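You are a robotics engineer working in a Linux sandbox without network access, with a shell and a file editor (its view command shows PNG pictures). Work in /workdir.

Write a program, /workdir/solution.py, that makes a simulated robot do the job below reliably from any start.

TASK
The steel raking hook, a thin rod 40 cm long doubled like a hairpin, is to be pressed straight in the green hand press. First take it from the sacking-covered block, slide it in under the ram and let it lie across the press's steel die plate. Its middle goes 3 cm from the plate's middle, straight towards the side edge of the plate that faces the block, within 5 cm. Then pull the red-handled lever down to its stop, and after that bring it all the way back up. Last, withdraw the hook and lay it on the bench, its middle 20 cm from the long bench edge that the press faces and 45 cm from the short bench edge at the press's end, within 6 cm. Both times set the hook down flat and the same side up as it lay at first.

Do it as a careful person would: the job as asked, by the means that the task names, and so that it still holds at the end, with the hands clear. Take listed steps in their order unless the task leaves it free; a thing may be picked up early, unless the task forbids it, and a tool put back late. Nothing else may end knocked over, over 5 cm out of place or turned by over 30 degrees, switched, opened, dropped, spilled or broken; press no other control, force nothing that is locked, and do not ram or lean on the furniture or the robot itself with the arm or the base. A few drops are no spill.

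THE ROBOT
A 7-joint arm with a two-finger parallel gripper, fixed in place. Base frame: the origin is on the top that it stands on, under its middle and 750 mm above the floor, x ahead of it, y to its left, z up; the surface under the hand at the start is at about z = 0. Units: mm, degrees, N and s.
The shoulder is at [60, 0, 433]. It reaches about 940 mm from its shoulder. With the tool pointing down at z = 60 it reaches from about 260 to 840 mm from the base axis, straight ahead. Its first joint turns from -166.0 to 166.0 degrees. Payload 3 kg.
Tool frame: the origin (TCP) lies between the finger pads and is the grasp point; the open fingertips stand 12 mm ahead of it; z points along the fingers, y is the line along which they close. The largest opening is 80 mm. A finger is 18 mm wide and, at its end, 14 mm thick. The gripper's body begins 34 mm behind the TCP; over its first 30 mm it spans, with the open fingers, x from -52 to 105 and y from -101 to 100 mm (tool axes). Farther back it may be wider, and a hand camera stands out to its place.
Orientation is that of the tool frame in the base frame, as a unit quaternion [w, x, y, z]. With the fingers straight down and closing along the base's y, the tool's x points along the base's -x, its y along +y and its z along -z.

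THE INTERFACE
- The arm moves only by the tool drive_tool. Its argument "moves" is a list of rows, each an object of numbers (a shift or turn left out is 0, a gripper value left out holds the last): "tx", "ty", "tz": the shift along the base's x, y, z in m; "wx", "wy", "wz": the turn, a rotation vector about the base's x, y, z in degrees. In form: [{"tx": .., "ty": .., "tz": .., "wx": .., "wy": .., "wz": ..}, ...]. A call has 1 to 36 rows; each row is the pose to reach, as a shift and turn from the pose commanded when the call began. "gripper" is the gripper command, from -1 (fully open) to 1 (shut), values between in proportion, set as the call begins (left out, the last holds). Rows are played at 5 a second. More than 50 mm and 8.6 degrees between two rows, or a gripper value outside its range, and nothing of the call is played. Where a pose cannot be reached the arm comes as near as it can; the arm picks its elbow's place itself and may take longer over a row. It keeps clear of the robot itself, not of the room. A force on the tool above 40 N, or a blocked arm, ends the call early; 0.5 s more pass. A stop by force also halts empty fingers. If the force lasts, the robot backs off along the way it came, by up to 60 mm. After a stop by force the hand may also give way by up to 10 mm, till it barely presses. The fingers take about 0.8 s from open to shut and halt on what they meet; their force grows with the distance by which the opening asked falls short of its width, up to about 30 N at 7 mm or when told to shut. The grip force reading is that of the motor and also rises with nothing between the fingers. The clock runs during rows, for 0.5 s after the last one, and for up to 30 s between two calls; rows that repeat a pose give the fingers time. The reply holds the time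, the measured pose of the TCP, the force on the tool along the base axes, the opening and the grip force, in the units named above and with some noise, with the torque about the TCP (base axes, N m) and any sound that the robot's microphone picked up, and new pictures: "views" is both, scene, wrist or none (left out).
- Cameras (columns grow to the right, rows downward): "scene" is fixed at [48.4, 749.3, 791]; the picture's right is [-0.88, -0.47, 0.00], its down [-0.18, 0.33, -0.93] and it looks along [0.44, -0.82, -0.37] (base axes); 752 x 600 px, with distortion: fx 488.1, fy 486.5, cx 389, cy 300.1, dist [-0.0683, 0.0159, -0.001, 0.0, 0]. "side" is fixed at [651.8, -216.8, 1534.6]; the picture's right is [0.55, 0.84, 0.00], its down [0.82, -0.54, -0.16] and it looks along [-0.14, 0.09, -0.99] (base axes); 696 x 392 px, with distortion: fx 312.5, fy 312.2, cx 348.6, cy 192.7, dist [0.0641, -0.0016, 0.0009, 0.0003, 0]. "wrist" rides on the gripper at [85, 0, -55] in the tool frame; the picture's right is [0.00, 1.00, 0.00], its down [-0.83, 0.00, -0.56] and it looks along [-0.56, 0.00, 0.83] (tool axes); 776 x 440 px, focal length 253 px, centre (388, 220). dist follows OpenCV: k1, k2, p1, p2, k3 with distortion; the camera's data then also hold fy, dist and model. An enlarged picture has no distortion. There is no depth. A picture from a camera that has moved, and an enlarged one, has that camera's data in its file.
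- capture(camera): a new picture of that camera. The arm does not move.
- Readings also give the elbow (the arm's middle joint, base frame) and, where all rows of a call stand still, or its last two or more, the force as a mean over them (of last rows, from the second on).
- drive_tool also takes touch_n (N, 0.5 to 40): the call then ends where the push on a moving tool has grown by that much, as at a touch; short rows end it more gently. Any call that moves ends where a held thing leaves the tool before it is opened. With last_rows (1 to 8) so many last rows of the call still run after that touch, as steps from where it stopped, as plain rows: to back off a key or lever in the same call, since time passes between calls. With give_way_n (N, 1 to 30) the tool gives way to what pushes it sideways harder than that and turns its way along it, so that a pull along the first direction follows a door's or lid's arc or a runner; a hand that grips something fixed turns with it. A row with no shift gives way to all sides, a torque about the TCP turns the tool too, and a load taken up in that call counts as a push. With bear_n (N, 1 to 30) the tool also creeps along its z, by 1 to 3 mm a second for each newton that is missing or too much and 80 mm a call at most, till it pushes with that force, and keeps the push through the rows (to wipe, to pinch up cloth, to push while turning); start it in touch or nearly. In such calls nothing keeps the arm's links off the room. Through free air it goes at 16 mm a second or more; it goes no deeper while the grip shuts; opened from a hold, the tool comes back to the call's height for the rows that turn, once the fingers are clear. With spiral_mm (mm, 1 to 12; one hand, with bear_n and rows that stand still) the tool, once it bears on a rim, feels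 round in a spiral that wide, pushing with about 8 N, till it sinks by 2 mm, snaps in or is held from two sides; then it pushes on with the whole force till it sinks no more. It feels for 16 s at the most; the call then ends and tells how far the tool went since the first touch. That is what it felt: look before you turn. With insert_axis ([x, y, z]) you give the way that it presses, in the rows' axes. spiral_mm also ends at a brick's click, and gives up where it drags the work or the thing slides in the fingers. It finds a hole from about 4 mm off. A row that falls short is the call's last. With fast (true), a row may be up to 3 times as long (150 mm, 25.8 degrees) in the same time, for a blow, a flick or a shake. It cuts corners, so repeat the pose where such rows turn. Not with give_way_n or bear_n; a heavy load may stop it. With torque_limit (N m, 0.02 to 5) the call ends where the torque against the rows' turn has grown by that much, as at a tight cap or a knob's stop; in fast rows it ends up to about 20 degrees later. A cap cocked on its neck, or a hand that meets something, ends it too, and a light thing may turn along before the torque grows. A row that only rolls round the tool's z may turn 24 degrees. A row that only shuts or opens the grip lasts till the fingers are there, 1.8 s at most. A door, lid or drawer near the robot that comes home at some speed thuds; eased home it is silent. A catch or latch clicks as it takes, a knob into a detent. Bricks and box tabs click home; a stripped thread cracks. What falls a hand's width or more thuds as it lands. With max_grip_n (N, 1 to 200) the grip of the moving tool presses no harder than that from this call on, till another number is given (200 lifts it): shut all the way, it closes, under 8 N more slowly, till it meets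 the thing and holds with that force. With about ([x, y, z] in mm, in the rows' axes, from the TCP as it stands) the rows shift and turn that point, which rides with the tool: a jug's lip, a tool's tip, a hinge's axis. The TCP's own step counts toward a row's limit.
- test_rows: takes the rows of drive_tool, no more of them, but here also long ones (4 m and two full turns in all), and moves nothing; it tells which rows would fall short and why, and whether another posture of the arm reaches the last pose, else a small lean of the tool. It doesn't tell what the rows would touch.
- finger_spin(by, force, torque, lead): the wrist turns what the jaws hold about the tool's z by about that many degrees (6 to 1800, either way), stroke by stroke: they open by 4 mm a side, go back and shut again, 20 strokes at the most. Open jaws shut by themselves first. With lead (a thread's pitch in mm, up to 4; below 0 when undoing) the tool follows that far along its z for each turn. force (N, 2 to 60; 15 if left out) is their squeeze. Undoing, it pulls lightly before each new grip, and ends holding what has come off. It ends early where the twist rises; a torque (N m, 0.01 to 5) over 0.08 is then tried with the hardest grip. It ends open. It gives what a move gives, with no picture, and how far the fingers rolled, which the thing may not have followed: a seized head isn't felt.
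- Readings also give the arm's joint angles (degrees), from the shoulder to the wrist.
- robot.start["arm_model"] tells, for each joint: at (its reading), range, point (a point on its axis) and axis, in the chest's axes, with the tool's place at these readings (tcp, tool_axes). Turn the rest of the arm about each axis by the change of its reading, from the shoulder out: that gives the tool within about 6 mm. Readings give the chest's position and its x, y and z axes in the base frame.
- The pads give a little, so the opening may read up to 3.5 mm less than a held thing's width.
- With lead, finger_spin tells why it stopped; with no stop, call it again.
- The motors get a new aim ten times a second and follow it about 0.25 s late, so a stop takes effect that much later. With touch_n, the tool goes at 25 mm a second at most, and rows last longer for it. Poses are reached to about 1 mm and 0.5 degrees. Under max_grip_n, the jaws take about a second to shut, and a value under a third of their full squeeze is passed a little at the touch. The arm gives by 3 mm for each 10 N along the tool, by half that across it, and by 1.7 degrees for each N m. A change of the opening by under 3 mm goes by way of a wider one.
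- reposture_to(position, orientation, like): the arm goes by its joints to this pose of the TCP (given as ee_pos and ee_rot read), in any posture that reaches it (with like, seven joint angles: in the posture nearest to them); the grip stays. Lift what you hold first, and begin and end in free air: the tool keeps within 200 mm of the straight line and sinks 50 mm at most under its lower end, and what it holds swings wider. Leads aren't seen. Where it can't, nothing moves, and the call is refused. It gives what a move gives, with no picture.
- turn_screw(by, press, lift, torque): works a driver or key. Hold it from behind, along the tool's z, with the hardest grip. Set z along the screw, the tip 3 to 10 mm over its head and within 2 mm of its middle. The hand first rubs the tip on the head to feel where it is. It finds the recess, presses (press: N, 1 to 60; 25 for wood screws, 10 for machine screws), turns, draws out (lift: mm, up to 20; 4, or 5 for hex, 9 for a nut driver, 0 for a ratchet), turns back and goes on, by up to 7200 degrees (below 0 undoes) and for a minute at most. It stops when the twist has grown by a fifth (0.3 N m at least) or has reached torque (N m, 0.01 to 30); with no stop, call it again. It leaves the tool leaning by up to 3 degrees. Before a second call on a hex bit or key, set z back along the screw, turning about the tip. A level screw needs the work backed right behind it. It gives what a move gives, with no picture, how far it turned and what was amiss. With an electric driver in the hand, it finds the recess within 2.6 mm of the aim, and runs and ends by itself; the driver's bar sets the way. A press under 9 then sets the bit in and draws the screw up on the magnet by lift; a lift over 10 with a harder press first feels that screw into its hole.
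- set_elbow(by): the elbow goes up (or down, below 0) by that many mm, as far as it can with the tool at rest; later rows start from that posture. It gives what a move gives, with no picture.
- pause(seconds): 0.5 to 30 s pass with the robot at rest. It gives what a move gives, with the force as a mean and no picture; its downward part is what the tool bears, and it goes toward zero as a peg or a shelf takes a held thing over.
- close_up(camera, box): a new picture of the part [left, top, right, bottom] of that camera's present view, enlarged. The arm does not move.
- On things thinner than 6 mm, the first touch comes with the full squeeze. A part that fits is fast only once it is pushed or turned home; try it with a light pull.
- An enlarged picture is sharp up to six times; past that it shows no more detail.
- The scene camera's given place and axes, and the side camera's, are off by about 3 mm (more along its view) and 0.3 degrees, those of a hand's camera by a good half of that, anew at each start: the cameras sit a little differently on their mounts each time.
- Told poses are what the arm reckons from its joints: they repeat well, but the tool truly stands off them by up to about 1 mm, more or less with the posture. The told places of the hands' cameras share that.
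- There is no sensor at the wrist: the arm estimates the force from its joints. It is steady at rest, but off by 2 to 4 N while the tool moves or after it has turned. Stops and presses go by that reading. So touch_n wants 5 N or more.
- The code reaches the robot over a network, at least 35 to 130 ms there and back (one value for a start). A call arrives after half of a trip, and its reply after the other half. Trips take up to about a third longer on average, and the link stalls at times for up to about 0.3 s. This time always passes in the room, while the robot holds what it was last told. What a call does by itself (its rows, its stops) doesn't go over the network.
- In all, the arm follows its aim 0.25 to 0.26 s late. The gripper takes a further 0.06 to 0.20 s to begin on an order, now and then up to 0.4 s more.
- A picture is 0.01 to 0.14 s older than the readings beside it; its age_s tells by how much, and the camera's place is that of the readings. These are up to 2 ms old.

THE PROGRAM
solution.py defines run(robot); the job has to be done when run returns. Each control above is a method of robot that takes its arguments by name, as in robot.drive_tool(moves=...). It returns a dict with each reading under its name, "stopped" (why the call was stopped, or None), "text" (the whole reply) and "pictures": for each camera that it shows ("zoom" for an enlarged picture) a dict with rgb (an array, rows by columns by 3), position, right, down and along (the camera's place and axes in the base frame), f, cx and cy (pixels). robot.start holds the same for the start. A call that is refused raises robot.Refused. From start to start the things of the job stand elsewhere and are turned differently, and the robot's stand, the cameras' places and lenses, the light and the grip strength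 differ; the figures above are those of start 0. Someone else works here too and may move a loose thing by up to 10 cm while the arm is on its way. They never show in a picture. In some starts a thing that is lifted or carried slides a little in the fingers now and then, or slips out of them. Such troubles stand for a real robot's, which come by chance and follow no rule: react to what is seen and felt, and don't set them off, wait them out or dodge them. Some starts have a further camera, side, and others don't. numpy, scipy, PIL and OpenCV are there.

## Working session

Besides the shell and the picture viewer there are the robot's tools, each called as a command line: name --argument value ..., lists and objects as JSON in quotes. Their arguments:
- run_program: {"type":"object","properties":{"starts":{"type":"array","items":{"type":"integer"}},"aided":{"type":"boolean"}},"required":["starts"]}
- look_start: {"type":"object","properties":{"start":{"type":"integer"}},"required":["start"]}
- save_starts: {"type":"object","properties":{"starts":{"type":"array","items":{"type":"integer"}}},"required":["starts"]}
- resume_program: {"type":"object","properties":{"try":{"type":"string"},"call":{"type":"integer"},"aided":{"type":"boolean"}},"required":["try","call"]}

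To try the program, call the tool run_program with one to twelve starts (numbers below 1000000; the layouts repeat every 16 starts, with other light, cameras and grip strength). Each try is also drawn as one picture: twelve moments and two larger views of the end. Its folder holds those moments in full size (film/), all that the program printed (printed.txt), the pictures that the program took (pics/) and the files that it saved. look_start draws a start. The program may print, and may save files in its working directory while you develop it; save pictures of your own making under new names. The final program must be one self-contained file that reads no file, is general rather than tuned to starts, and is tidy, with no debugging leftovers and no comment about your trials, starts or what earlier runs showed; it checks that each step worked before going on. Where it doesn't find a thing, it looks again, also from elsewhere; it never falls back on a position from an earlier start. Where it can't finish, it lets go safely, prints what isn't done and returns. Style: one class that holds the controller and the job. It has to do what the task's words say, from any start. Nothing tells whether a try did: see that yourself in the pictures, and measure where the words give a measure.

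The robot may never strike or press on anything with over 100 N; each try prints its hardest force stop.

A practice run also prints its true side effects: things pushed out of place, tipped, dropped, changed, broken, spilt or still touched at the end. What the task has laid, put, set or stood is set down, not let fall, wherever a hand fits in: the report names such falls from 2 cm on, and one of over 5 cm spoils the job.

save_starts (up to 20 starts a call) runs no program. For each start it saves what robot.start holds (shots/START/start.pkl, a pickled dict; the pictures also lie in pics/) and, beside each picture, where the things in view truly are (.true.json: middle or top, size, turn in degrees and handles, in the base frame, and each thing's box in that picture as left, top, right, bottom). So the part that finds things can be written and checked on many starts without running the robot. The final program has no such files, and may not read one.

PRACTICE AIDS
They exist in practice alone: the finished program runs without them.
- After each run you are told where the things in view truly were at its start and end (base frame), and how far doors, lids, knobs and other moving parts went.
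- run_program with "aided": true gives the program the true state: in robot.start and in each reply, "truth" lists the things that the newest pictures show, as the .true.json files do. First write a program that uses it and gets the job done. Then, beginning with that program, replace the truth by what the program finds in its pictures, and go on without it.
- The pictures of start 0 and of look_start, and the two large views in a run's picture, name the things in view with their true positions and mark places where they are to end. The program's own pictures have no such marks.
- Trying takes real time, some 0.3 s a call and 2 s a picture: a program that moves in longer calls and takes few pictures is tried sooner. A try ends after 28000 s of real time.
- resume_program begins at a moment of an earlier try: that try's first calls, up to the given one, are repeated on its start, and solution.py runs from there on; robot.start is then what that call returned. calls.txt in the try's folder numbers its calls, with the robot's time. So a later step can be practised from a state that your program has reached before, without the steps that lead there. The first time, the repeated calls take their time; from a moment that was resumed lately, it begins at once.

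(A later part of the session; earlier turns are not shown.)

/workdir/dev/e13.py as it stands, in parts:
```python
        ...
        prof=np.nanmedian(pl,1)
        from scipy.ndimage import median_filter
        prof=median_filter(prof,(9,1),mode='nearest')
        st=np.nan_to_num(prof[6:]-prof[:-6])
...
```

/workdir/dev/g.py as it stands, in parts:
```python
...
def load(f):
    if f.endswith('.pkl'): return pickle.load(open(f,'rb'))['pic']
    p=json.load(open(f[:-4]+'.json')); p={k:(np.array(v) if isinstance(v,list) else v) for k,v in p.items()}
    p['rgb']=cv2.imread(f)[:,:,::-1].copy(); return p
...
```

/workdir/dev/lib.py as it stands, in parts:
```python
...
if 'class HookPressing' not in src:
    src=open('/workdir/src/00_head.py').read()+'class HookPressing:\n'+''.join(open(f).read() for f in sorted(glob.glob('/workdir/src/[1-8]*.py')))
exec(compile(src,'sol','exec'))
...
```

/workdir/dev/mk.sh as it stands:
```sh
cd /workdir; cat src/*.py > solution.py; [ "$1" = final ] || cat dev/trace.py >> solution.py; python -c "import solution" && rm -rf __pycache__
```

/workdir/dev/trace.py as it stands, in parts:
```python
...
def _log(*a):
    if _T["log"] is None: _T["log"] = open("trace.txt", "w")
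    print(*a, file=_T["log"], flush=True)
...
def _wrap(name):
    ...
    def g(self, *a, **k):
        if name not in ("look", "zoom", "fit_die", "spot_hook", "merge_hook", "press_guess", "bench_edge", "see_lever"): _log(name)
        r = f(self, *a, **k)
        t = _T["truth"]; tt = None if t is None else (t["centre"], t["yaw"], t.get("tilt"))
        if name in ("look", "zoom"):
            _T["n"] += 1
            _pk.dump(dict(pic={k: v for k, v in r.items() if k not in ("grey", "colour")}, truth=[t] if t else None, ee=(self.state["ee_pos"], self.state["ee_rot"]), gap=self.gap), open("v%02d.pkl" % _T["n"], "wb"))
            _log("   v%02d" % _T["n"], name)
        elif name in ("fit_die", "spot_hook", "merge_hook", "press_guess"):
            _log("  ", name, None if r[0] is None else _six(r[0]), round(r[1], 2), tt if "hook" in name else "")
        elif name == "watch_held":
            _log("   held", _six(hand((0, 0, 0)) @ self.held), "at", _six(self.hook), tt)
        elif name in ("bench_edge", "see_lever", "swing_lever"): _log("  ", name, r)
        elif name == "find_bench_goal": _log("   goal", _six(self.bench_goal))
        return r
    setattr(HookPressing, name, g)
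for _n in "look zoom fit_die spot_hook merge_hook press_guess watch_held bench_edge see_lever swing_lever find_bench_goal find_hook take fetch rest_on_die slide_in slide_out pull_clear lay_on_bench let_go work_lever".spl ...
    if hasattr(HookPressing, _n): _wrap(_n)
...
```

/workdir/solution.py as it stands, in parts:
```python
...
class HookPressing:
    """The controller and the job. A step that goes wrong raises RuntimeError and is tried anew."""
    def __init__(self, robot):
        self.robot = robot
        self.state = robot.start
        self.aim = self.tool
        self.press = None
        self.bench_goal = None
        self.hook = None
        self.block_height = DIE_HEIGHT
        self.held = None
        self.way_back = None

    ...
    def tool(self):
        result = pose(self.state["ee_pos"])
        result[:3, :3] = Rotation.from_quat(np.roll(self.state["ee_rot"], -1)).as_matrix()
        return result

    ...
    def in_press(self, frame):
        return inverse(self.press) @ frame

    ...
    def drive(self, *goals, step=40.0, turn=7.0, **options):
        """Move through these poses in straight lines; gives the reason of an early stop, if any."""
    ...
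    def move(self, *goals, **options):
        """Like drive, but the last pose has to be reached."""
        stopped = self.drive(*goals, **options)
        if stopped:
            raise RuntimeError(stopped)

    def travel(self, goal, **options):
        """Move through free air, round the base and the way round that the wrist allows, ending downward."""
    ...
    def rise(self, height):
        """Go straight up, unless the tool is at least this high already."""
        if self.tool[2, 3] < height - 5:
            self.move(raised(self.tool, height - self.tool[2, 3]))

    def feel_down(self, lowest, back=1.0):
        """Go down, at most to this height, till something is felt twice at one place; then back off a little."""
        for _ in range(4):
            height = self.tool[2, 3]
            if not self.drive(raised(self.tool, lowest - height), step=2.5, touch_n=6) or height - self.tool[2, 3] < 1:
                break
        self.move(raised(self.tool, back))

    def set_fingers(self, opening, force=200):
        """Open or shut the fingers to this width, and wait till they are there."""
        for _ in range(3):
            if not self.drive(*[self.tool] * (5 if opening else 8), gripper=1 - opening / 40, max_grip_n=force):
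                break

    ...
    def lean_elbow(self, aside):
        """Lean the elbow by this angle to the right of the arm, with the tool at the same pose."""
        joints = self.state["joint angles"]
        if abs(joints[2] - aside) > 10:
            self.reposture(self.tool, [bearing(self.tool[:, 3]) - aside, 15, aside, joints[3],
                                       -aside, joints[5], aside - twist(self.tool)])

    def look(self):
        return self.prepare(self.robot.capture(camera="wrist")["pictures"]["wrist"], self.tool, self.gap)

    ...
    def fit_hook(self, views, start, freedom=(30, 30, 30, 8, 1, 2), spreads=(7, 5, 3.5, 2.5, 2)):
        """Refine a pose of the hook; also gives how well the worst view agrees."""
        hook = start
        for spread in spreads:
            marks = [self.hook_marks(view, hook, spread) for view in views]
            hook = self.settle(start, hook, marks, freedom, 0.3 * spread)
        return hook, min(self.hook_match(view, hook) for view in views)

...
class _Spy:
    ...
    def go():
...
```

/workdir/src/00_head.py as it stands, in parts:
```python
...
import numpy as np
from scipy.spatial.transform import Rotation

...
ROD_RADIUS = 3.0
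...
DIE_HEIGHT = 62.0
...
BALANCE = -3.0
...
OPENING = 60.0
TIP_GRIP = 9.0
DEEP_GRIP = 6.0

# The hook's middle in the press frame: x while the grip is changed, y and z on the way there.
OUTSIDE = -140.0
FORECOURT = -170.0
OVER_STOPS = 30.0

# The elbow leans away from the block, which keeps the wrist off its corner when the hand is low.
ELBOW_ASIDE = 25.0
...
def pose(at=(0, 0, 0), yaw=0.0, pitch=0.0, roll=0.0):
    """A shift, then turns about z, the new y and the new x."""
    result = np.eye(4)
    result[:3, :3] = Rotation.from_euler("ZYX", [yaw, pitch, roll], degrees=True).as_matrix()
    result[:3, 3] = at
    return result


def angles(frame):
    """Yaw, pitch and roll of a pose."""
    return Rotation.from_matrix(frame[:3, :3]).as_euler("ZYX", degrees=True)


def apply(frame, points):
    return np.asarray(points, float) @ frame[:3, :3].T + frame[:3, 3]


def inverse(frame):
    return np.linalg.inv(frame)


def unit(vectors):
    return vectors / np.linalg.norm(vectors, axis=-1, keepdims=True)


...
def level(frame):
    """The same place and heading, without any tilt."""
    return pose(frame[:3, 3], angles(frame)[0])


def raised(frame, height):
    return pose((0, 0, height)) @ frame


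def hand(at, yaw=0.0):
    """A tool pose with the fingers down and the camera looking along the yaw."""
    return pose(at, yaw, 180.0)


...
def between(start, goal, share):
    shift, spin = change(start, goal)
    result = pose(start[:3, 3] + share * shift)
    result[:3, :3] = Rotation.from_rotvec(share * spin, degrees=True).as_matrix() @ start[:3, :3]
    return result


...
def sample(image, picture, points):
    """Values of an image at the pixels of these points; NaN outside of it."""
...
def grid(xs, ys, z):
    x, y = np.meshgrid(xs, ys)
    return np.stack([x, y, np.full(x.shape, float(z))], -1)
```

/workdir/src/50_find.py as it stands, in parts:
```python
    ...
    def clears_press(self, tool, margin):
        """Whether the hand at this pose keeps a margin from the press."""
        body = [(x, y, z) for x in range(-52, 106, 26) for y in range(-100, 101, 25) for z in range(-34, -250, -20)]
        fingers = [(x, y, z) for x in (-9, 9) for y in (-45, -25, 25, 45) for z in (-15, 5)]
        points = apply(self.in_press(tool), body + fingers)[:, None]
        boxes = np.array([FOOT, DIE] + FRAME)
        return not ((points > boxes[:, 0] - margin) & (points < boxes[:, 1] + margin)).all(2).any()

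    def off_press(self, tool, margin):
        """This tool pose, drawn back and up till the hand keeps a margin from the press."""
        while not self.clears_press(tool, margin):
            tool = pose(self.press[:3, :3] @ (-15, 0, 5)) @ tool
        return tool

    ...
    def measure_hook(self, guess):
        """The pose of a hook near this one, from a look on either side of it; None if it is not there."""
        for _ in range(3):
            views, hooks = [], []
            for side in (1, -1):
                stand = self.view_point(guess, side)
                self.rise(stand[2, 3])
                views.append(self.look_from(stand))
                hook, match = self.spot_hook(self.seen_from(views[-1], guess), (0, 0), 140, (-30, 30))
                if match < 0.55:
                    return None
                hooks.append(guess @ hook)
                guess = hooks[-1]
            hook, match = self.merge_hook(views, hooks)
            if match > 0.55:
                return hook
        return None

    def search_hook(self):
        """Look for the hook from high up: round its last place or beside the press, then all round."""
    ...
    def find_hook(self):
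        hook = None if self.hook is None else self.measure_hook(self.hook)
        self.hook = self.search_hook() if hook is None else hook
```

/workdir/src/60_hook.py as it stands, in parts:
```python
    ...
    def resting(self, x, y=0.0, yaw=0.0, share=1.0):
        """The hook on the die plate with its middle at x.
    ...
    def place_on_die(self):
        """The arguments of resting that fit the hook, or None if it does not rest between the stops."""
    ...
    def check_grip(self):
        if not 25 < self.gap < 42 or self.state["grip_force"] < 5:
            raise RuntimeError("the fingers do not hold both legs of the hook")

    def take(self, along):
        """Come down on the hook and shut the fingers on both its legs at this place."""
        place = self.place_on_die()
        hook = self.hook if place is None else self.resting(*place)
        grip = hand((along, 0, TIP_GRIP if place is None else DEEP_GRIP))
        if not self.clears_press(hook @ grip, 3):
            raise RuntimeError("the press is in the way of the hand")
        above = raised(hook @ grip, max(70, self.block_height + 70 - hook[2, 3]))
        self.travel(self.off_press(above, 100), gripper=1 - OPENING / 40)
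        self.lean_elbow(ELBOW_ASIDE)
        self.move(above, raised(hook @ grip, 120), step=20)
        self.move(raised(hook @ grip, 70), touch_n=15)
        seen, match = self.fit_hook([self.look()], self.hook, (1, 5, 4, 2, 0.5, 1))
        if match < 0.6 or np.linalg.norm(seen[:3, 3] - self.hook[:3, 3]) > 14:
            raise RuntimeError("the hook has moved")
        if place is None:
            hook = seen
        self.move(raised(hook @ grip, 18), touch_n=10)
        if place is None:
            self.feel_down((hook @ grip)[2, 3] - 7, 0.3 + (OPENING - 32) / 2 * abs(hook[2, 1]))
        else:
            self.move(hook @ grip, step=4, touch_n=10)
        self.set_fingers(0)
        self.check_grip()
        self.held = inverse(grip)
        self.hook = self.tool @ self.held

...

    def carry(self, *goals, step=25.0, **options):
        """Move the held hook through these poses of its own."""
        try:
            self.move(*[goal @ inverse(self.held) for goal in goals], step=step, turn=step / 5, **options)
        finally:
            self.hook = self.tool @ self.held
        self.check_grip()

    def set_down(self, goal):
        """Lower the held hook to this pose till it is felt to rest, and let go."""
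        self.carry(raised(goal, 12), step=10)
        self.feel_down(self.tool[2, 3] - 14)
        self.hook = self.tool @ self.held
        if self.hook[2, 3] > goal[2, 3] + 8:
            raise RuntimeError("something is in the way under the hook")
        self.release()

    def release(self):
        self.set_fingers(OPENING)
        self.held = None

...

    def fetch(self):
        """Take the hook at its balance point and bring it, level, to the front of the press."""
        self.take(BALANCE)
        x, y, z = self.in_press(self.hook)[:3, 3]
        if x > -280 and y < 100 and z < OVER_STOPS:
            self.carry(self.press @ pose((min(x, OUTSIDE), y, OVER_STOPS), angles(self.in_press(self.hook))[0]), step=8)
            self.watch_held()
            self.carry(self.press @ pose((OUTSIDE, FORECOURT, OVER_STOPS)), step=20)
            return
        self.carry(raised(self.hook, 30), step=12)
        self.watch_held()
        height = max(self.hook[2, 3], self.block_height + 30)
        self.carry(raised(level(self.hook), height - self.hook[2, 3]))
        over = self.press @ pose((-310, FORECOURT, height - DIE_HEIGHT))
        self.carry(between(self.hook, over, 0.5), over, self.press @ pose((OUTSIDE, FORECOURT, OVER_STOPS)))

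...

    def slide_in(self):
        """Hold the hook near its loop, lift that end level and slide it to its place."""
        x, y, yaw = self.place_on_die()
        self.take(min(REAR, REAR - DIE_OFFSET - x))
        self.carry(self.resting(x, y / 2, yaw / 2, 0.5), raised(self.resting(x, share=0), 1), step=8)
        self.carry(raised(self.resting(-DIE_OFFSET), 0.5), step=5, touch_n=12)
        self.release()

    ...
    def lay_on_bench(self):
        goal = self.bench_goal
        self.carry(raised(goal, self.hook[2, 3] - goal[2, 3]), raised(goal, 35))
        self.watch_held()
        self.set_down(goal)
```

View /workdir/pics/corr.png

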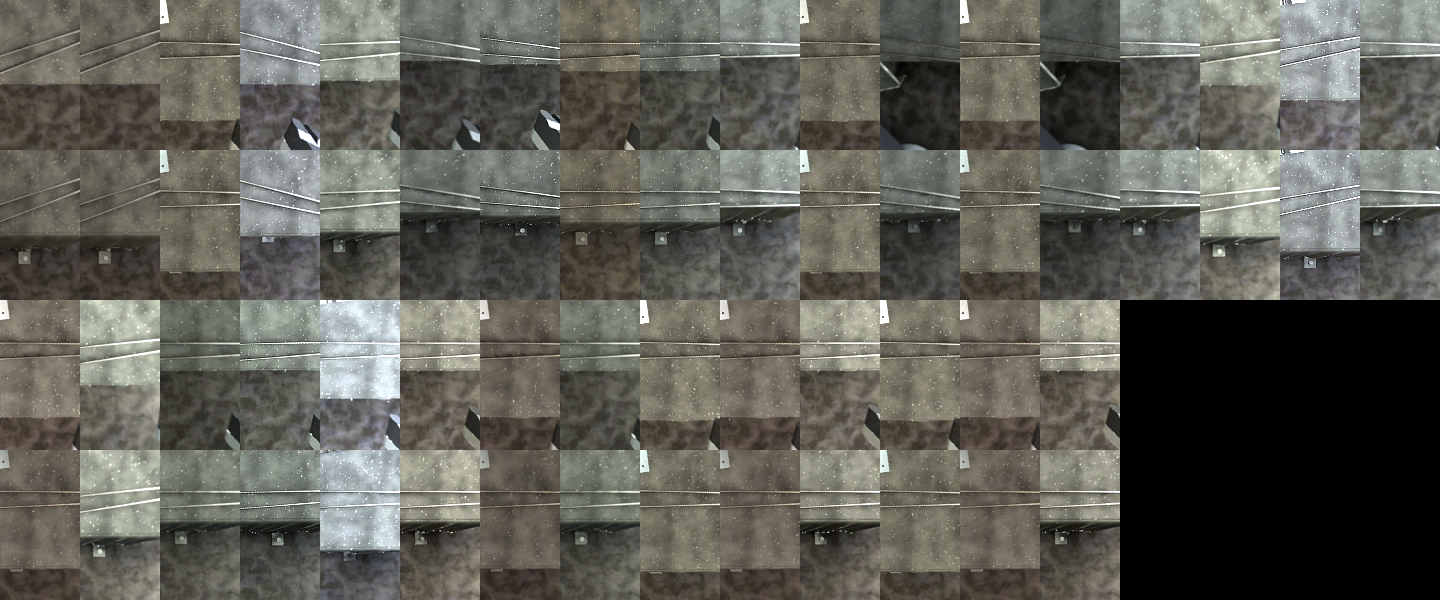

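```bash
cd /workdir; cp -r src old/src_022; python - <<'E'
import re
def sub(f,a,b):
    s=open(f).read(); assert s.count(a)==1,(f,a,s.count(a)); open(f,'w').write(s.replace(a,b))
sub('src/00_head.py','''TIP_GRIP = 9.0
DEEP_GRIP = 6.0

# The hook's middle in the press frame: x while the grip is changed, y and z on the way there.
OUTSIDE = -140.0
FORECOURT = -170.0
OVER_STOPS = 30.0
''','''FINGER_WIDTH = 18.0

# Height of the TCP over the rod: on a flat top only the fingertips reach the rod, which is no hold for a carry.
TIP_GRIP = 9.0
DEEP_GRIP = 1.0

# Where the hook's middle lies, from the block's corner, while the fingers take it beyond the edge.
LEDGE = (-7.0, 70.0)

# The hook's middle in the press frame: x while the grip is changed, y and z on the way there.
OUTSIDE = -140.0
FORECOURT = -170.0
OVER_STOPS = 24.0
''')
sub('src/00_head.py','''        self.block_height = DIE_HEIGHT
''','''        self.hook_views = []
        self.block_height = DIE_HEIGHT
        self.block_corner = None
''')
sub('src/00_head.py','from scipy.spatial.transform import Rotation','from scipy.ndimage import median_filter\nfrom scipy.spatial.transform import Rotation')
sub('src/50_find.py','''            if match > 0.55:
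                return hook
        return None
''','''            if match > 0.55:
                self.hook_views = views
                return hook
        return None
''')
open('src/25_press.py','a').write('''    def block_front(self):
        """The y, in the press frame, of the block's front edge: a step in colour that all views show at one place."""
        x, y, z = self.in_press(self.hook)[:3, 3]
        ys = y + np.arange(-260, 60, 2.0)
        plan = apply(self.press, grid(x + np.arange(-80, 80, 2.0), ys, z - ROD_RADIUS))
        steps = []
        for view in self.hook_views:
            strip = np.ma.masked_invalid(sample(view["colour"], view, plan))
            profile = median_filter(np.ma.median(strip, 1).filled(np.nan), (9, 1), mode="nearest")
            step = np.nan_to_num(profile[6:] - profile[:-6])
            steps.append(np.abs(step.mean(1)) + 3 * step.std(1))
        step = np.convolve(np.min(steps, 0), np.ones(5) / 5, "same")
        return ys[step.argmax() + 3] if step.max() > 0.2 else None

''')
E
tail -22 src/25_press.py; head -3 src/30_hook.py; tail -3 src/50_find.py | cat -A | cut -c1-80
```

```text
        outside = pose((0, 0, -DIE_HEIGHT), outward)
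        plans = [sample(view["grey"], view, apply(self.press @ outside, grid(distances, along, 0))) for view in views]
        a, b = (np.tanh(50 * np.nan_to_num(cv2.GaussianBlur(plan, (9, 9), 1.8) - cv2.GaussianBlur(plan, (17, 17), 5)))
                for plan in plans)
        alike = (a * b).mean(0) / np.sqrt((a * a).mean(0) * (b * b).mean(0) + 1e-4)
        end = np.cumsum(alike - 0.45).argmax()
        if not 20 < end < len(distances) - 20 or np.isnan(np.array(plans)[:, :, end + 20]).mean() > 0.3:
            return None
        offsets = np.arange(-46.0, 36, 2.0)
        best, edge = 0.03, None
        for turn in np.arange(-12, 12.1, 0.5):
            frame = outside @ pose((distances[end], along.mean(), 0), turn)
            plan = apply(self.press @ frame, grid(offsets, along - along.mean(), 0))
            steps = []
            for view in views:
                strip = sample(view["colour"], view, plan)
                step = np.median(cv2.blur(np.nan_to_num(strip[:, 6:] - strip[:, :-6]), (1, 9)), 0)
                steps.append(np.linalg.norm(step, axis=1) + 3 * step.std(1))
            step = np.convolve(np.mean(steps, 0), np.ones(5) / 5, "same")
            if step.max() > best:
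                best, edge = step.max(), (frame[:2, 0], frame[:2, 0] @ frame[:2, 3] + offsets[step.argmax() + 3])
        return edge
    # ------------------------------------------------------------ seeing the hook

    @staticmethod
    def find_hook(self):$
        hook = None if self.hook is None else self.measure_hook(self.hook)$
        self.hook = self.search_hook() if hook is None else hook$Traceback (most recent call last):
  File "<stdin>", line 25, in <module>
  File "<stdin>", line 3, in sub
AssertionError: ('src/00_head.py', '        self.block_height = DIE_HEIGHT\n', 0)
```

```bash
cd /workdir; python - <<'E'
def sub(f,a,b):
    s=open(f).read(); assert s.count(a)==1,(f,a,s.count(a)); open(f,'w').write(s.replace(a,b))
sub('src/10_move.py','''        self.block_height = DIE_HEIGHT
''','''        self.hook_views = []
        self.block_height = DIE_HEIGHT
        self.block_corner = None
''')
sub('src/00_head.py','from scipy.spatial.transform import Rotation','from scipy.ndimage import median_filter\nfrom scipy.spatial.transform import Rotation')
sub('src/50_find.py','''            if match > 0.55:
                return hook
        return None
''','''            if match > 0.55:
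                self.hook_views = views
                return hook
        return None
''')
open('src/25_press.py','a').write('''
    def block_front(self):
        """The y, in the press frame, of the block's front edge: a step in colour at one place in both views.

        Where they show none, the hook lies well inside.
        """
        x, y, z = self.in_press(self.hook)[:3, 3]
        ys = y + np.arange(-260, 60, 2.0)
        plan = apply(self.press, grid(x + np.arange(-100, 40, 2.0), ys, z - ROD_RADIUS))
        steps = []
        for view in self.hook_views:
            strip = np.ma.masked_invalid(sample(view["colour"], view, plan))
            profile = median_filter(np.ma.median(strip, 1).filled(np.nan), (9, 1), mode="nearest")
            step = np.nan_to_num(profile[6:] - profile[:-6])
            steps.append(np.abs(step.mean(1)) + 3 * step.std(1))
        step = np.convolve(np.min(steps, 0), np.ones(5) / 5, "same")
        return ys[step.argmax() + 3] if step.max() > 0.22 else y - LEDGE[1]

''')
open('src/50_find.py','a').write('''

    def find_block_corner(self):
        """See the block's front edge, then feel for the side that faces the press, clear of the hook."""
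        front = self.block_front()
        hook = self.in_press(self.hook)
        legs = apply(hook, [(along, 0, 0) for along in range(-40, 200, 20)])[:, 1]
        y = next(y for y in front + np.arange(40, 1000, 20) if np.abs(legs - y).min() > 55)
        probe = self.press @ hand((-270, y, hook[2, 3] - 2))
        self.travel(raised(probe, 50), gripper=1)
        self.lean_elbow(ELBOW_ASIDE)
        self.move(probe, touch_n=10)
        face = self.feel_along(self.press[:3, :3] @ (hook[0, 3] + 270, 0, 0), back=8)
        self.move(raised(self.tool, 60))
        self.block_corner = np.array([apply(inverse(self.press), face)[0] - FINGER_WIDTH / 2, front])
''')
sub('src/10_move.py','''    def feel_down(self, lowest, back=1.0):
        """Go down, at most to this height, till something is felt twice at one place; then back off a little."""
        for _ in range(4):
            height = self.tool[2, 3]
            if not self.drive(raised(self.tool, lowest - height), step=2.5, touch_n=6) or height - self.tool[2, 3] < 1:
                break
        self.move(raised(self.tool, back))
''','''    def feel_along(self, shift, back=1.0):
        """Go by this shift at most, till something is felt twice at one place; back off and give that place."""
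        goal = pose(shift) @ self.tool
        for _ in range(5):
            start = self.tool[:3, 3]
            if not self.drive(goal, step=2.5, touch_n=6) or np.linalg.norm(self.tool[:3, 3] - start) < 1:
                break
        place = self.tool[:3, 3]
        self.move(pose(-back * unit(np.asarray(shift, float))) @ self.tool)
        return place

    def feel_down(self, lowest, back=1.0):
        self.feel_along((0, 0, min(lowest - self.tool[2, 3], -1)), back)
''')
s=open('src/60_hook.py').read()
a=s.index('    def take(self, along):'); b=s.index('    def carry(')
s=s[:a]+'''    def shut_on(self, grip):
        """Shut the fingers, which stand at this pose of the hook's frame."""
        self.set_fingers(0)
        self.check_grip()
        self.held = inverse(grip)
        self.hook = self.tool @ self.held

    def take(self, along):
        """Come down on the hook and shut the fingers on both its legs at this place."""
        place = self.place_on_die()
        hook = self.hook if place is None else self.resting(*place)
        grip = hand((along, 0, TIP_GRIP if place is None else DEEP_GRIP))
        if not self.clears_press(hook @ grip, 3):
            raise RuntimeError("the press is in the way of the hand")
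        above = raised(hook @ grip, max(70, self.block_height + 70 - hook[2, 3]))
        self.travel(self.off_press(above, 100), gripper=1 - OPENING / 40)
        self.lean_elbow(ELBOW_ASIDE)
        self.move(above, raised(hook @ grip, 120), step=20)
        self.move(raised(hook @ grip, 70), touch_n=15)
        seen, match = self.fit_hook([self.look()], self.hook, (1, 5, 4, 2, 0.5, 1))
        if match < 0.6 or np.linalg.norm(seen[:3, 3] - self.hook[:3, 3]) > 14:
            raise RuntimeError("the hook has moved")
        if place is None:
            hook = seen
        self.move(raised(hook @ grip, 20), touch_n=10)
        if place is None:
            self.feel_down((hook @ grip)[2, 3] - 7, 0.3 + (OPENING - 32) / 2 * abs(hook[2, 1]))
        else:
            self.move(hook @ grip, step=4, touch_n=10)
        self.shut_on(grip)

    def take_from_block(self):
        """Slide the hook's middle to the block's edge, and take it just beyond, where the fingers get round it."""
        if self.block_corner is None:
            self.find_block_corner()
        self.take(BALANCE)
        ledge = self.press @ pose((*(self.block_corner + LEDGE), self.hook[2, 3] - DIE_HEIGHT))
        self.carry(raised(self.hook, 3), raised(ledge, 3), step=12)
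        self.carry(ledge, step=2)
        self.release()
        grip = hand((2.5 + FINGER_WIDTH / 2 - LEDGE[0], 0, DEEP_GRIP))
        self.move(raised(self.tool, 4), raised(ledge @ grip, 12), step=10)
        self.move(raised(ledge @ grip, -1), step=3, touch_n=8)
        self.shut_on(inverse(ledge) @ self.tool)

    def watch_held(self):
        """See how the hook now sits in the fingers; it tilts about the place where they pinch it."""
        view = self.look()
        pinch = pose((inverse(self.held)[0, 3], 0, 0))
        for droop in (0, -4, 4, -8, 8, -12, 12, -16, -20, -24):
            start = self.hook @ pinch @ pose(pitch=droop) @ inverse(pinch)
            hook, match = self.fit_hook([view], start, (0.5, 3, 3, 2, 5, 2), (3.5, 2.5, 2, 2))
            if match > 0.75:
                self.hook = hook @ pose((0, 0, -(inverse(start @ pinch) @ hook @ pinch)[2, 3]))
                self.held = inverse(self.tool) @ self.hook
                return
        raise RuntimeError("the hook hangs askew in the fingers")

'''+s[b:]
a=s.index('    def set_down('); b=s.index('    def release(')
s=s[:a]+'''    def set_down(self, goal):
        """Lower the held hook to this pose till it or the fingertips are felt to rest, and let go."""
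        self.carry(raised(goal, 18), step=10)
        self.feel_down(self.tool[2, 3] - 20)
        self.hook = self.tool @ self.held
        if self.hook[2, 3] > goal[2, 3] + 15:
            raise RuntimeError("something is in the way under the hook")
        self.release()

'''+s[b:]
a=s.index('    def fetch('); b=s.index('    def slide_in(')
s=s[:a]+'''    def passing(self, y):
        """The held hook with its tips between the plate's stops and the ram, or by y in front of there."""
        goal = self.press @ pose((OUTSIDE, 0, OVER_STOPS), pitch=-6)
        while not self.clears_press(goal @ inverse(self.held), 10):
            goal = pose(-5 * self.press[:3, 0]) @ goal
        return pose(y * self.press[:3, 1]) @ goal

    def fetch(self):
        """Take the hook near its balance point and bring it to the front of the press."""
        x, y, z = self.in_press(self.hook)[:3, 3]
        if x < -280 and z > DIE_HEIGHT:
            self.take_from_block()
        else:
            self.take(BALANCE)
        if x > -280 and y < 100 and z < OVER_STOPS:
            heading = angles(self.in_press(self.hook))[0]
            self.carry(self.press @ pose((min(x, OUTSIDE), y, OVER_STOPS), heading, -6), step=8)
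            self.watch_held()
            self.carry(self.passing(y), self.passing(FORECOURT), step=20)
            return
        self.carry(raised(self.hook, 30), step=12)
        self.watch_held()
        height = max(self.hook[2, 3], self.block_height + 30)
        self.carry(raised(level(self.hook), height - self.hook[2, 3]))
        over = self.press @ pose((-310, FORECOURT, height - DIE_HEIGHT))
        self.carry(between(self.hook, over, 0.5), over)
        self.watch_held()
        self.carry(self.passing(FORECOURT))

    def rest_on_die(self):
        """Bring the hook's tips in under the ram and rest it on the plate's edge, to change the grip."""
        self.watch_held()
        self.carry(self.passing(FORECOURT), self.passing(0), step=20)
        self.watch_held()
        self.set_down(self.resting(self.in_press(self.passing(0))[0, 3]))

'''+s[b:]
s=s.replace('''self.carry(raised(goal, self.hook[2, 3] - goal[2, 3]), raised(goal, 35))''','''self.carry(raised(goal, self.hook[2, 3] - goal[2, 3]), raised(goal, 45))''')
open('src/60_hook.py','w').write(s)
sub('dev/trace.py','find_hook take fetch','find_hook find_block_corner block_front take_from_block take fetch')
sub('dev/trace.py','''elif name in ("bench_edge", "see_lever", "swing_lever")''','''elif name == "find_block_corner": _log("   corner", self.block_corner)
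        elif name in ("bench_edge", "see_lever", "swing_lever")''')
E
sh dev/mk.sh; grep -n "^$" -c solution.py; sed -n '/def find_hook/,/handling the hook/p' solution.py
```

```text
147
    def find_hook(self):
        hook = None if self.hook is None else self.measure_hook(self.hook)
        self.hook = self.search_hook() if hook is None else hook


    def find_block_corner(self):
        """See the block's front edge, then feel for the side that faces the press, clear of the hook."""
        front = self.block_front()
        hook = self.in_press(self.hook)
        legs = apply(hook, [(along, 0, 0) for along in range(-40, 200, 20)])[:, 1]
        y = next(y for y in front + np.arange(40, 1000, 20) if np.abs(legs - y).min() > 55)
        probe = self.press @ hand((-270, y, hook[2, 3] - 2))
        self.travel(raised(probe, 50), gripper=1)
        self.lean_elbow(ELBOW_ASIDE)
        self.move(probe, touch_n=10)
        face = self.feel_along(self.press[:3, :3] @ (hook[0, 3] + 270, 0, 0), back=8)
        self.move(raised(self.tool, 60))
        self.block_corner = np.array([apply(inverse(self.press), face)[0] - FINGER_WIDTH / 2, front])

    # ------------------------------------------------------------ handling the hook
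```

```bash
cd /workdir; python - <<'E'
s=open('src/50_find.py').read().replace('else hook\n\n\n    def find_block','else hook\n\n    def find_block'); open('src/50_find.py','w').write(s)
E
cat > dev/x_tip.py <<'E'

def run(robot):
    j = HookPressing(_Spy(robot))
    j.press = pose((799, -247, 62), -45); j.bench_goal = j.press @ pose((-100, -280, -59)); j.block_height = 188
    out = open("exp.txt", "w")
    def show(tag):
        r = robot.capture(camera="wrist")
        t = next((t for t in r.get("truth") or [] if t["name"] == "raking hook"), None)
        print(tag, j.state["t"], j.in_press(j.tool)[:3, 3], j.gap, t and (apply(inverse(j.press), t["centre"]), t["yaw"], t["tilt"], t["foot_top_z"]), file=out, flush=True)
    try:
        j.find_hook(); j.find_block_corner(); print(j.block_corner, file=out)
        j.take(BALANCE); held = j.held; z = j.hook[2, 3]
        for d in (-10, -7, -5, -3, -1, 1, 3, 5, 7):
            ledge = j.press @ pose((*(j.block_corner + (d, 70)), z - 62))
            j.carry(raised(j.hook, 3), raised(ledge, 3), step=12); j.carry(ledge, step=2)
            j.release(); robot.pause(seconds=1); show(d)
            j.shut_on(inverse(held))
    except RuntimeError as e:
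        print("error", e, file=out)
    j.release(); j.rise(350); show("up")
E
sh dev/mk.sh; cat dev/x_tip.py >> solution.py
```

```text
(no output)
```

run_program --starts '[24,20]' --aided true

```text
start 24: the program ran to its end; ended at 56 s after 27 calls; force stops 1, the hardest at 40 N; side effects: none; picture: runs/023_start24/film.png
truly, at the start (base frame, mm): raking hook middle [479.0, 167.0, 188.0], turned -44.0 degrees; press die top [799.0, -247.0, 62.0], turned -45.0 degrees; press lever middle [929.0, -211.0, 456.0], turned to -0.0 degrees (shut 0.0, open 85.0); bench's press end top [516.0, -474.0, 0.0], turned -45.0 degrees
truly, at the end (base frame, mm): raking hook middle [494.0, 157.0, 188.0], turned -45.0 degrees; press die top [799.0, -247.0, 62.0], turned -45.0 degrees; press lever middle [929.0, -211.0, 456.0], turned to -0.0 degrees (shut 0.0, open 85.0); bench's press end top [516.0, -474.0, 0.0], turned -45.0 degrees; laid set's two-tab leaf middle [591.0, 396.0, 188.0], turned 53.0 degrees; laid set's pin middle [575.0, 408.0, 189.0], turned 53.0 degrees; laid set's three-tab leaf middle [560.0, 420.0, 188.0], turned -127.0 degrees
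truly, parts that move: press lever turns from 0 (shut) to 85 (open) degrees: -0 at the start, -0 to -0 on the way, -0 at the end; press ram slides from 0 (shut) to 86 (open) mm: -0 at the start, -0 to -0 on the way, -0 at the end

start 20: the program ran to its end; ended at 61 s after 27 calls; force stops 0; side effects: none; picture: runs/023_start20/film.png
truly, at the start (base frame, mm): raking hook middle [457.0, 208.0, 188.0], turned -51.0 degrees; press die top [799.0, -247.0, 62.0], turned -45.0 degrees; press lever middle [929.0, -211.0, 456.0], turned to -0.0 degrees (shut 0.0, open 85.0); bench's press end top [516.0, -474.0, 0.0], turned -45.0 degrees
truly, at the end (base frame, mm): raking hook middle [619.0, 138.0, 188.0], turned -46.0 degrees; press die top [799.0, -247.0, 62.0], turned -45.0 degrees; press lever middle [929.0, -211.0, 456.0], turned to -0.0 degrees (shut 0.0, open 85.0); bench's press end top [516.0, -474.0, 0.0], turned -45.0 degrees; laid set's two-tab leaf middle [591.0, 396.0, 188.0], turned 53.0 degrees; laid set's pin middle [575.0, 408.0, 189.0], turned 53.0 degrees; laid set's three-tab leaf middle [560.0, 420.0, 188.0], turned -127.0 degrees; press ram middle [799.0, -247.0, 281.0], slid to -0.0 (shut 0.0, open 86.0)
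truly, parts that move: press lever turns from 0 (shut) to 85 (open) degrees: -0 at the start, -0 to -0 on the way, -0 at the end; press ram slides from 0 (shut) to 86 (open) mm: -0 at the start, -0 to -0 on the way, -0 at the end
```

```bash
cd /workdir; for s in 24 20; do echo == $s; cat runs/023_start$s/exp.txt | cut -c1-170; done; grep -A14 "^find_block_corner" runs/023_start20/trace.txt | cut -c1-200
```

```text
== 24
[-381.5   48.8]
error stopped in row 5: the force on the tool passed its limit at 40 N (the readings are from after the stop); the commanded pose is now the measured one
up 56.1 [-507.3   65.3  287.7] 60.1 (array([-501.3,   70. ,  126. ]), -45.0, 2, [183.0, 192.0])
== 20
[-380.9   50.2]
error stopped in row 17: the held thing left the tool; the commanded pose is now the measured one
up 60.9 [-394.4  119.3  287.9] 60.4 (array([-399.5,  145. ,  126. ]), -46.0, 0, [184.0, 191.0])
find_block_corner
block_front
   #7 drive 21.3 [714.8, 49.7, 232.3] gap 0.0 18.2 F [-0.5, -0.7, 1.5] el 654 [ -1  33   6 103  -5  45  53]  
   #8 repos 22.4 [714.4, 49.6, 232.1] gap 0.0 19.1 F [0.1, -0.3, 1.0] el 652 [ -7  33  13 103 -10  45  56]  
   #9 drive 25.0 [714.3, 50.1, 182.0] gap 0.0 18.3 F [-1.1, 0.6, -0.3] el 629 [ -7  39  12 102 -11  40  56]  
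   #10 drive 32.8 [651.0, 114.3, 182.8] gap 0.0 18.5 F [1.2, -3.7, 0.0] el 661 [ -2  31  12 116 -12  34  64]  
   #11 drive 34.8 [641.9, 121.8, 181.4] gap 0.0 18.7 F [0.6, 0.7, -0.3] el 664 [ -1  31  12 117 -12  33  64] stopped in row 7: the force on the tool changed by as much a 
   #12 drive 35.9 [641.9, 121.8, 181.3] gap 0.0 18.9 F [-0.8, 0.3, -1.8] el 664 [ -1  31  12 117 -12  33  64] stopped in row 3: the force on the tool changed by as much a 
   #13 drive 36.7 [647.6, 116.8, 181.2] gap 0.0 18.6 F [-2.7, 2.2, -1.3] el 662 [ -1  31  12 116 -11  34  64]  
   #14 drive 37.6 [647.4, 115.8, 240.9] gap 0.0 18.6 F [-1.9, 1.1, -1.6] el 689 [ -2  24  14 117  -9  40  62]  
   corner [-380.9   50.2]
take
   #15 drive 39.6 [451.3, 209.4, 267.6] gap 60.4 0.0 F [-1.8, 0.0, 0.5] el 751 [  7  -2  21 148   0  32  81]  
   #16 drive 41.0 [451.7, 207.9, 312.6] gap 60.4 0.1 F [-0.6, 1.0, -0.8] el 757 [  8  -8  21 147   4  40  77]  
   #17 drive 43.5 [451.4, 208.9, 262.8] gap 60.4 0.1 F [-1.0, 0.1, 1.8] el 750 [  7  -1  21 149   0  31  81]  
```

```bash
cd /workdir; for s in 24 20; do echo == $s; sed -n '/corner \[/,$p' runs/023_start$s/trace.txt | cut -c1-200; done
```

```text
== 24
   corner [-381.5   48.8]
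take
   #15 drive 36.2 [473.1, 167.9, 268.9] gap 60.3 0.1 F [-1.1, -0.6, 0.2] el 753 [ -6  -4  30 154  18  19  52]  
   #16 drive 37.6 [472.8, 169.0, 318.7] gap 60.3 0.0 F [-1.8, 0.3, -2.0] el 757 [ -5 -12  28 152  21  30  50]  
   #17 drive 40.3 [472.8, 168.4, 268.3] gap 60.3 0.0 F [0.3, 0.4, 3.1] el 753 [ -6  -3  29 154  18  20  52]  
   v04 look
   #19 drive 43.2 [472.6, 167.3, 217.5] gap 60.3 0.0 F [0.0, -1.4, -0.3] el 739 [ -5   7  27 154  12   9  56]  
   #20 drive 46.4 [472.8, 167.6, 191.6] gap 60.3 0.3 F [0.9, 0.8, 0.9] el 727 [ -2  12  23 154   7   5  59] stopped in row 11: the force on the tool changed by as much  
   #21 drive 47.2 [472.8, 167.3, 191.4] gap 60.5 1.0 F [-2.0, 1.1, 4.6] el 727 [ -2  12  23 154   7   4  59]  
   #22 drive 48.3 [472.9, 167.3, 192.9] gap 60.3 0.2 F [0.1, -0.2, -1.1] el 727 [ -2  12  23 154   7   5  59]  
   #23 drive 51.1 [472.7, 166.7, 194.3] gap 32.1 27.9 F [-0.1, 1.3, 1.1] el 728 [ -3  11  24 154   7   5  58]  
   #24 drive 52.6 [487.3, 157.5, 196.9] gap 32.1 27.3 F [-2.0, -0.6, -3.6] el 727 [ -1  12  20 151   4  10  60] stopped in row 5: the force on the tool passed its limit at  
   #25 drive 54.6 [487.3, 157.5, 196.9] gap 60.1 0.0 F [-1.3, 0.2, -3.0] el 727 [ -1  12  20 151   4  10  60]  
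   #26 drive 56.1 [486.5, 157.9, 349.7] gap 60.1 0.1 F [-1.0, -1.1, -4.7] el 758 [ -2 -14  22 148  16  38  54]  
== 20
   corner [-380.9   50.2]
take
   #15 drive 39.6 [451.3, 209.4, 267.6] gap 60.4 0.0 F [-1.8, 0.0, 0.5] el 751 [  7  -2  21 148   0  32  81]  
   #16 drive 41.0 [451.7, 207.9, 312.6] gap 60.4 0.1 F [-0.6, 1.0, -0.8] el 757 [  8  -8  21 147   4  40  77]  
   #17 drive 43.5 [451.4, 208.9, 262.8] gap 60.4 0.1 F [-1.0, 0.1, 1.8] el 750 [  7  -1  21 149   0  31  81]  
   v04 look
   #19 drive 46.2 [449.6, 208.0, 214.5] gap 60.4 0.0 F [-0.3, 1.7, -0.2] el 737 [  7   7  20 149  -7  24  86]  
   #20 drive 48.6 [450.4, 207.5, 197.2] gap 60.1 0.2 F [1.0, -0.6, 0.0] el 730 [  8  10  18 149 -10  21  88] stopped in row 9: the force on the tool changed by as much a 
   #21 drive 49.7 [450.5, 207.6, 197.3] gap 60.1 0.1 F [-1.0, 0.1, -0.7] el 730 [  8  10  18 149 -11  21  88] stopped in row 3: the force on the tool changed by as much a 
   #22 drive 50.5 [450.5, 207.6, 197.3] gap 60.1 0.1 F [-1.1, -0.1, -1.4] el 730 [  8  10  18 149 -11  21  88]  
   #23 drive 53.0 [450.1, 207.9, 198.4] gap 31.7 24.3 F [-0.2, -1.4, 1.7] el 730 [  8  10  18 149 -10  21  88]  
   #24 drive 57.3 [605.2, 115.4, 202.4] gap 0.0 17.9 F [-0.8, -0.7, 0.2] el 691 [ -2  23  14 125 -10  32  64] stopped in row 17: the held thing left the tool; the command 
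   #25 drive 59.5 [604.8, 116.4, 202.4] gap 60.4 0.1 F [0.7, -2.2, -1.7] el 692 [ -2  23  14 126 -10  32  64]  
   #26 drive 60.9 [604.5, 116.2, 349.9] gap 60.4 0.2 F [0.5, -0.6, -2.0] el 737 [ -4   7  16 122  -3  51  59]  
```

View /workdir/runs/023_start24/film.png

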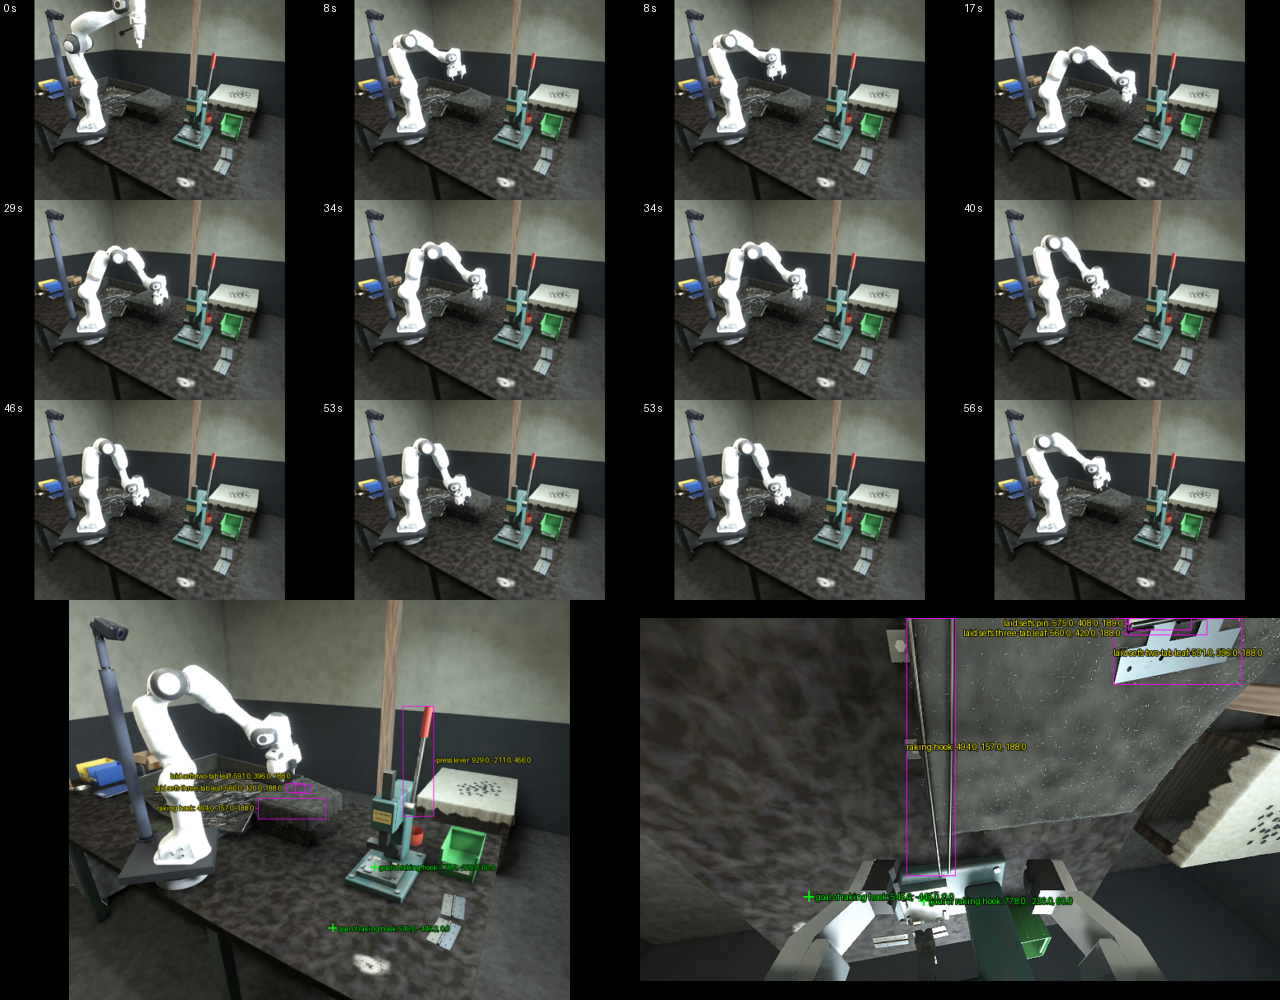

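```bash
cd /workdir; grep -h "merge_hook" runs/023_start24/trace.txt runs/023_start20/trace.txt; for r in 016_start24 015_start24 011_start24; do grep -m1 -A16 merge_hook runs/$r/trace.txt | cut -c1-170; done; python - <<'E'
import json,glob
for s in (8,4,5):
    f=glob.glob(f'/workdir/shots/{s}/pics/*scene.true.json')[0]
    d=json.load(open(f)); d=d if isinstance(d,list) else d.get('things',d)
    print([t for t in d if t['name']=='raking hook'])
E
```

```text
   merge_hook [476.2 167.4 189.9 -45.3   0.3  11.5] 1.0 ([479.0, 167.0, 188.0], -44.0, 13)
   merge_hook [453.5 206.3 183.9 -52.5  -0.5   0.7] 0.89 ([457.0, 208.0, 188.0], -51.0, 0)
   merge_hook [476.4 167.5 189.8 -45.3   0.3  11.5] 1.0 ([479.0, 167.0, 188.0], -44.0, 13)
fetch
take
   #22 drive 36.7 [473.2, 168.4, 268.2] gap 60.1 0.0 F [-0.1, 0.8, 1.2] el 753 [ 22  -3   1 154  15  19  55]  
   #23 repos 37.8 [473.1, 168.3, 268.4] gap 60.1 0.0 F [-0.1, 1.1, 0.4] el 753 [ 22  -3   1 154  14  19  55]  
   #24 drive 39.2 [473.0, 168.5, 318.4] gap 60.1 0.1 F [0.4, 0.1, -0.4] el 759 [ 20 -11   2 153  11  28  58]  
   #25 drive 41.9 [472.9, 168.1, 268.6] gap 60.1 0.1 F [1.3, 0.5, 2.0] el 753 [ 21  -3   1 154  15  19  55]  
   v12 look
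   #27 drive 44.9 [472.6, 167.6, 215.0] gap 60.1 0.0 F [0.5, 1.1, 1.3] el 738 [ 21   6   3 154  23  10  48]  
   #28 drive 47.8 [472.8, 167.5, 191.6] gap 59.9 0.1 F [-0.4, -0.6, 0.5] el 727 [ 19  11   7 153  28   6  43]  
   #29 drive 48.6 [472.8, 167.5, 192.8] gap 60.1 0.0 F [0.9, -0.2, -3.0] el 728 [ 19  11   6 153  28   6  43]  
   #30 drive 51.3 [472.8, 167.7, 194.2] gap 32.1 27.8 F [0.1, 0.2, -0.6] el 729 [ 19  10   6 153  28   7  43]  
   #31 drive 52.6 [471.9, 167.5, 222.7] gap 32.1 28.3 F [-0.6, -1.5, -4.4] el 741 [ 21   5   3 154  22  12  49]  
watch_held
   v13 look
   held [ 3.1  0.8 -9.  -1.  -0.8  0.1] at [475.9 167.2 214.1 -46.5  -0.2  11.6] ([479.0, 167.0, 216.0], -45.0, 9)
   #33 drive 54.1 [474.3, 169.3, 228.7] gap 32.1 27.7 F [-1.7, 0.0, -4.6] el 740 [ 24   6  -2 147   2  28  66]  
   merge_hook [476.3 167.3 190.2 -45.3   0.3  11.5] 1.0 ([479.0, 167.0, 188.0], -44.0, 13)
fetch
take
   #22 drive 38.0 [473.7, 168.4, 268.0] gap 60.1 0.0 F [2.6, 0.9, 0.9] el 753 [ 22  -3   0 154  14  19  56]  
   #23 drive 38.8 [473.0, 168.5, 269.5] gap 60.1 0.1 F [-0.2, 1.0, -0.8] el 753 [ 23  -3   0 154  15  19  55]  
   v12 look
   #25 drive 41.8 [472.2, 167.9, 215.1] gap 60.1 0.1 F [-0.6, -1.3, 1.6] el 738 [ 22   6   2 154  23  10  47]  
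   #26 drive 45.0 [471.8, 168.3, 191.6] gap 60.1 0.1 F [0.0, 0.6, 0.1] el 728 [ 20  11   6 153  29   6  42] stopped in row 11: the force on the tool changed by as much  
   #27 drive 45.8 [471.7, 168.2, 191.4] gap 60.2 1.0 F [-0.6, 2.1, 4.0] el 728 [ 20  11   6 153  30   6  42]  
   #28 drive 46.7 [471.6, 167.4, 192.4] gap 60.1 0.1 F [0.1, 0.2, 0.1] el 728 [ 20  11   5 153  29   7  42]  
   #29 drive 49.3 [472.6, 167.9, 194.3] gap 32.1 28.1 F [-0.9, -0.6, 1.8] el 729 [ 20  10   5 153  29   7  43]  
   #30 drive 50.6 [471.8, 167.8, 223.2] gap 32.1 28.0 F [-0.4, -0.5, -2.2] el 741 [ 23   5   2 154  22  12  48]  
watch_held
   v13 look
   held [ 3.1  0.9 -9.  -0.6 -0.8  0.1] at [475.8 167.6 214.6 -46.1  -0.1  11.5] ([479.0, 167.0, 217.0], -44.0, 12)
   #32 drive 52.1 [473.3, 168.4, 229.1] gap 32.1 28.0 F [-0.5, 1.5, -4.5] el 740 [ 25   5  -3 148   2  28  66]  
   #33 drive 57.4 [579.3, -265.6, 100.6] gap 32.1 27.8 F [-0.6, 0.2, -1.2] el 620 [-11  41 -15 116  22  27   2]  
   merge_hook [476.3 167.5 189.6 -45.3   0.3  11.5] 1.0 ([479.0, 167.0, 188.0], -44.0, 13)
pick_up
   #22 drive 35.9 [449.7, 190.9, 275.3] gap 54.0 0.0 F [-1.6, 2.3, 0.9]  
   #23 drive 36.8 [450.7, 190.9, 276.0] gap 54.0 0.2 F [-2.1, 1.3, 0.5]  
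   v12 look
   #25 drive 39.4 [449.5, 189.7, 219.6] gap 54.0 0.1 F [0.8, 1.9, 1.3]  
   #26 drive 42.3 [449.2, 191.3, 194.3] gap 54.0 0.0 F [-1.3, -1.1, 0.2] stopped in row 10: the force on the tool changed by as much as was asked; the commanded pose now 
   #27 drive 43.1 [449.7, 190.7, 196.6] gap 54.0 0.1 F [-0.2, -1.4, -2.1]  
   #28 drive 45.7 [449.6, 190.7, 196.5] gap 33.6 28.0 F [-0.1, -1.2, -1.6]  
   #29 drive 47.8 [449.6, 190.6, 196.5] gap 53.6 0.0 F [0.1, -1.4, -1.7]  
   #30 drive 48.7 [456.1, 184.4, 196.0] gap 53.6 0.2 F [-0.7, -0.2, -0.4]  
   #31 drive 51.4 [456.2, 184.7, 196.2] gap 33.3 28.3 F [-0.4, -0.3, -1.1]  
   #32 drive 52.6 [456.0, 184.8, 231.3] gap 33.3 27.8 F [0.5, -1.9, -2.5]  
lay_on_die
held_hook
   v13 look
   held [38.4  1.   0.4 -0.5 -0.5  0.2] at [485.2 159.8 220.3 -45.9   0.2  11.5] ([480.0, 167.0, 223.0], -44.0, 12)
[{'name': 'raking hook', 'centre': [479.0, 167.0, 188.0], 'size': [397.0, 43.0, 7.0], 'yaw': -44.0, 'tilt': 13, 'foot_top_z': [179.0, 197.0], 'box': [356, 444, 553, 541]}]
[{'name': 'raking hook', 'centre': [457.0, 208.0, 188.0], 'size': [397.0, 43.0, 7.0], 'yaw': -51.0, 'tilt': 0, 'foot_top_z': [184.0, 191.0], 'box': [346, 416, 498, 541]}]
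[{'name': 'raking hook', 'centre': [440.0, 235.0, 188.0], 'size': [397.0, 43.0, 7.0], 'yaw': -49.0, 'tilt': 0, 'foot_top_z': [184.0, 191.0], 'box': [363, 265, 401, 300]}]
```

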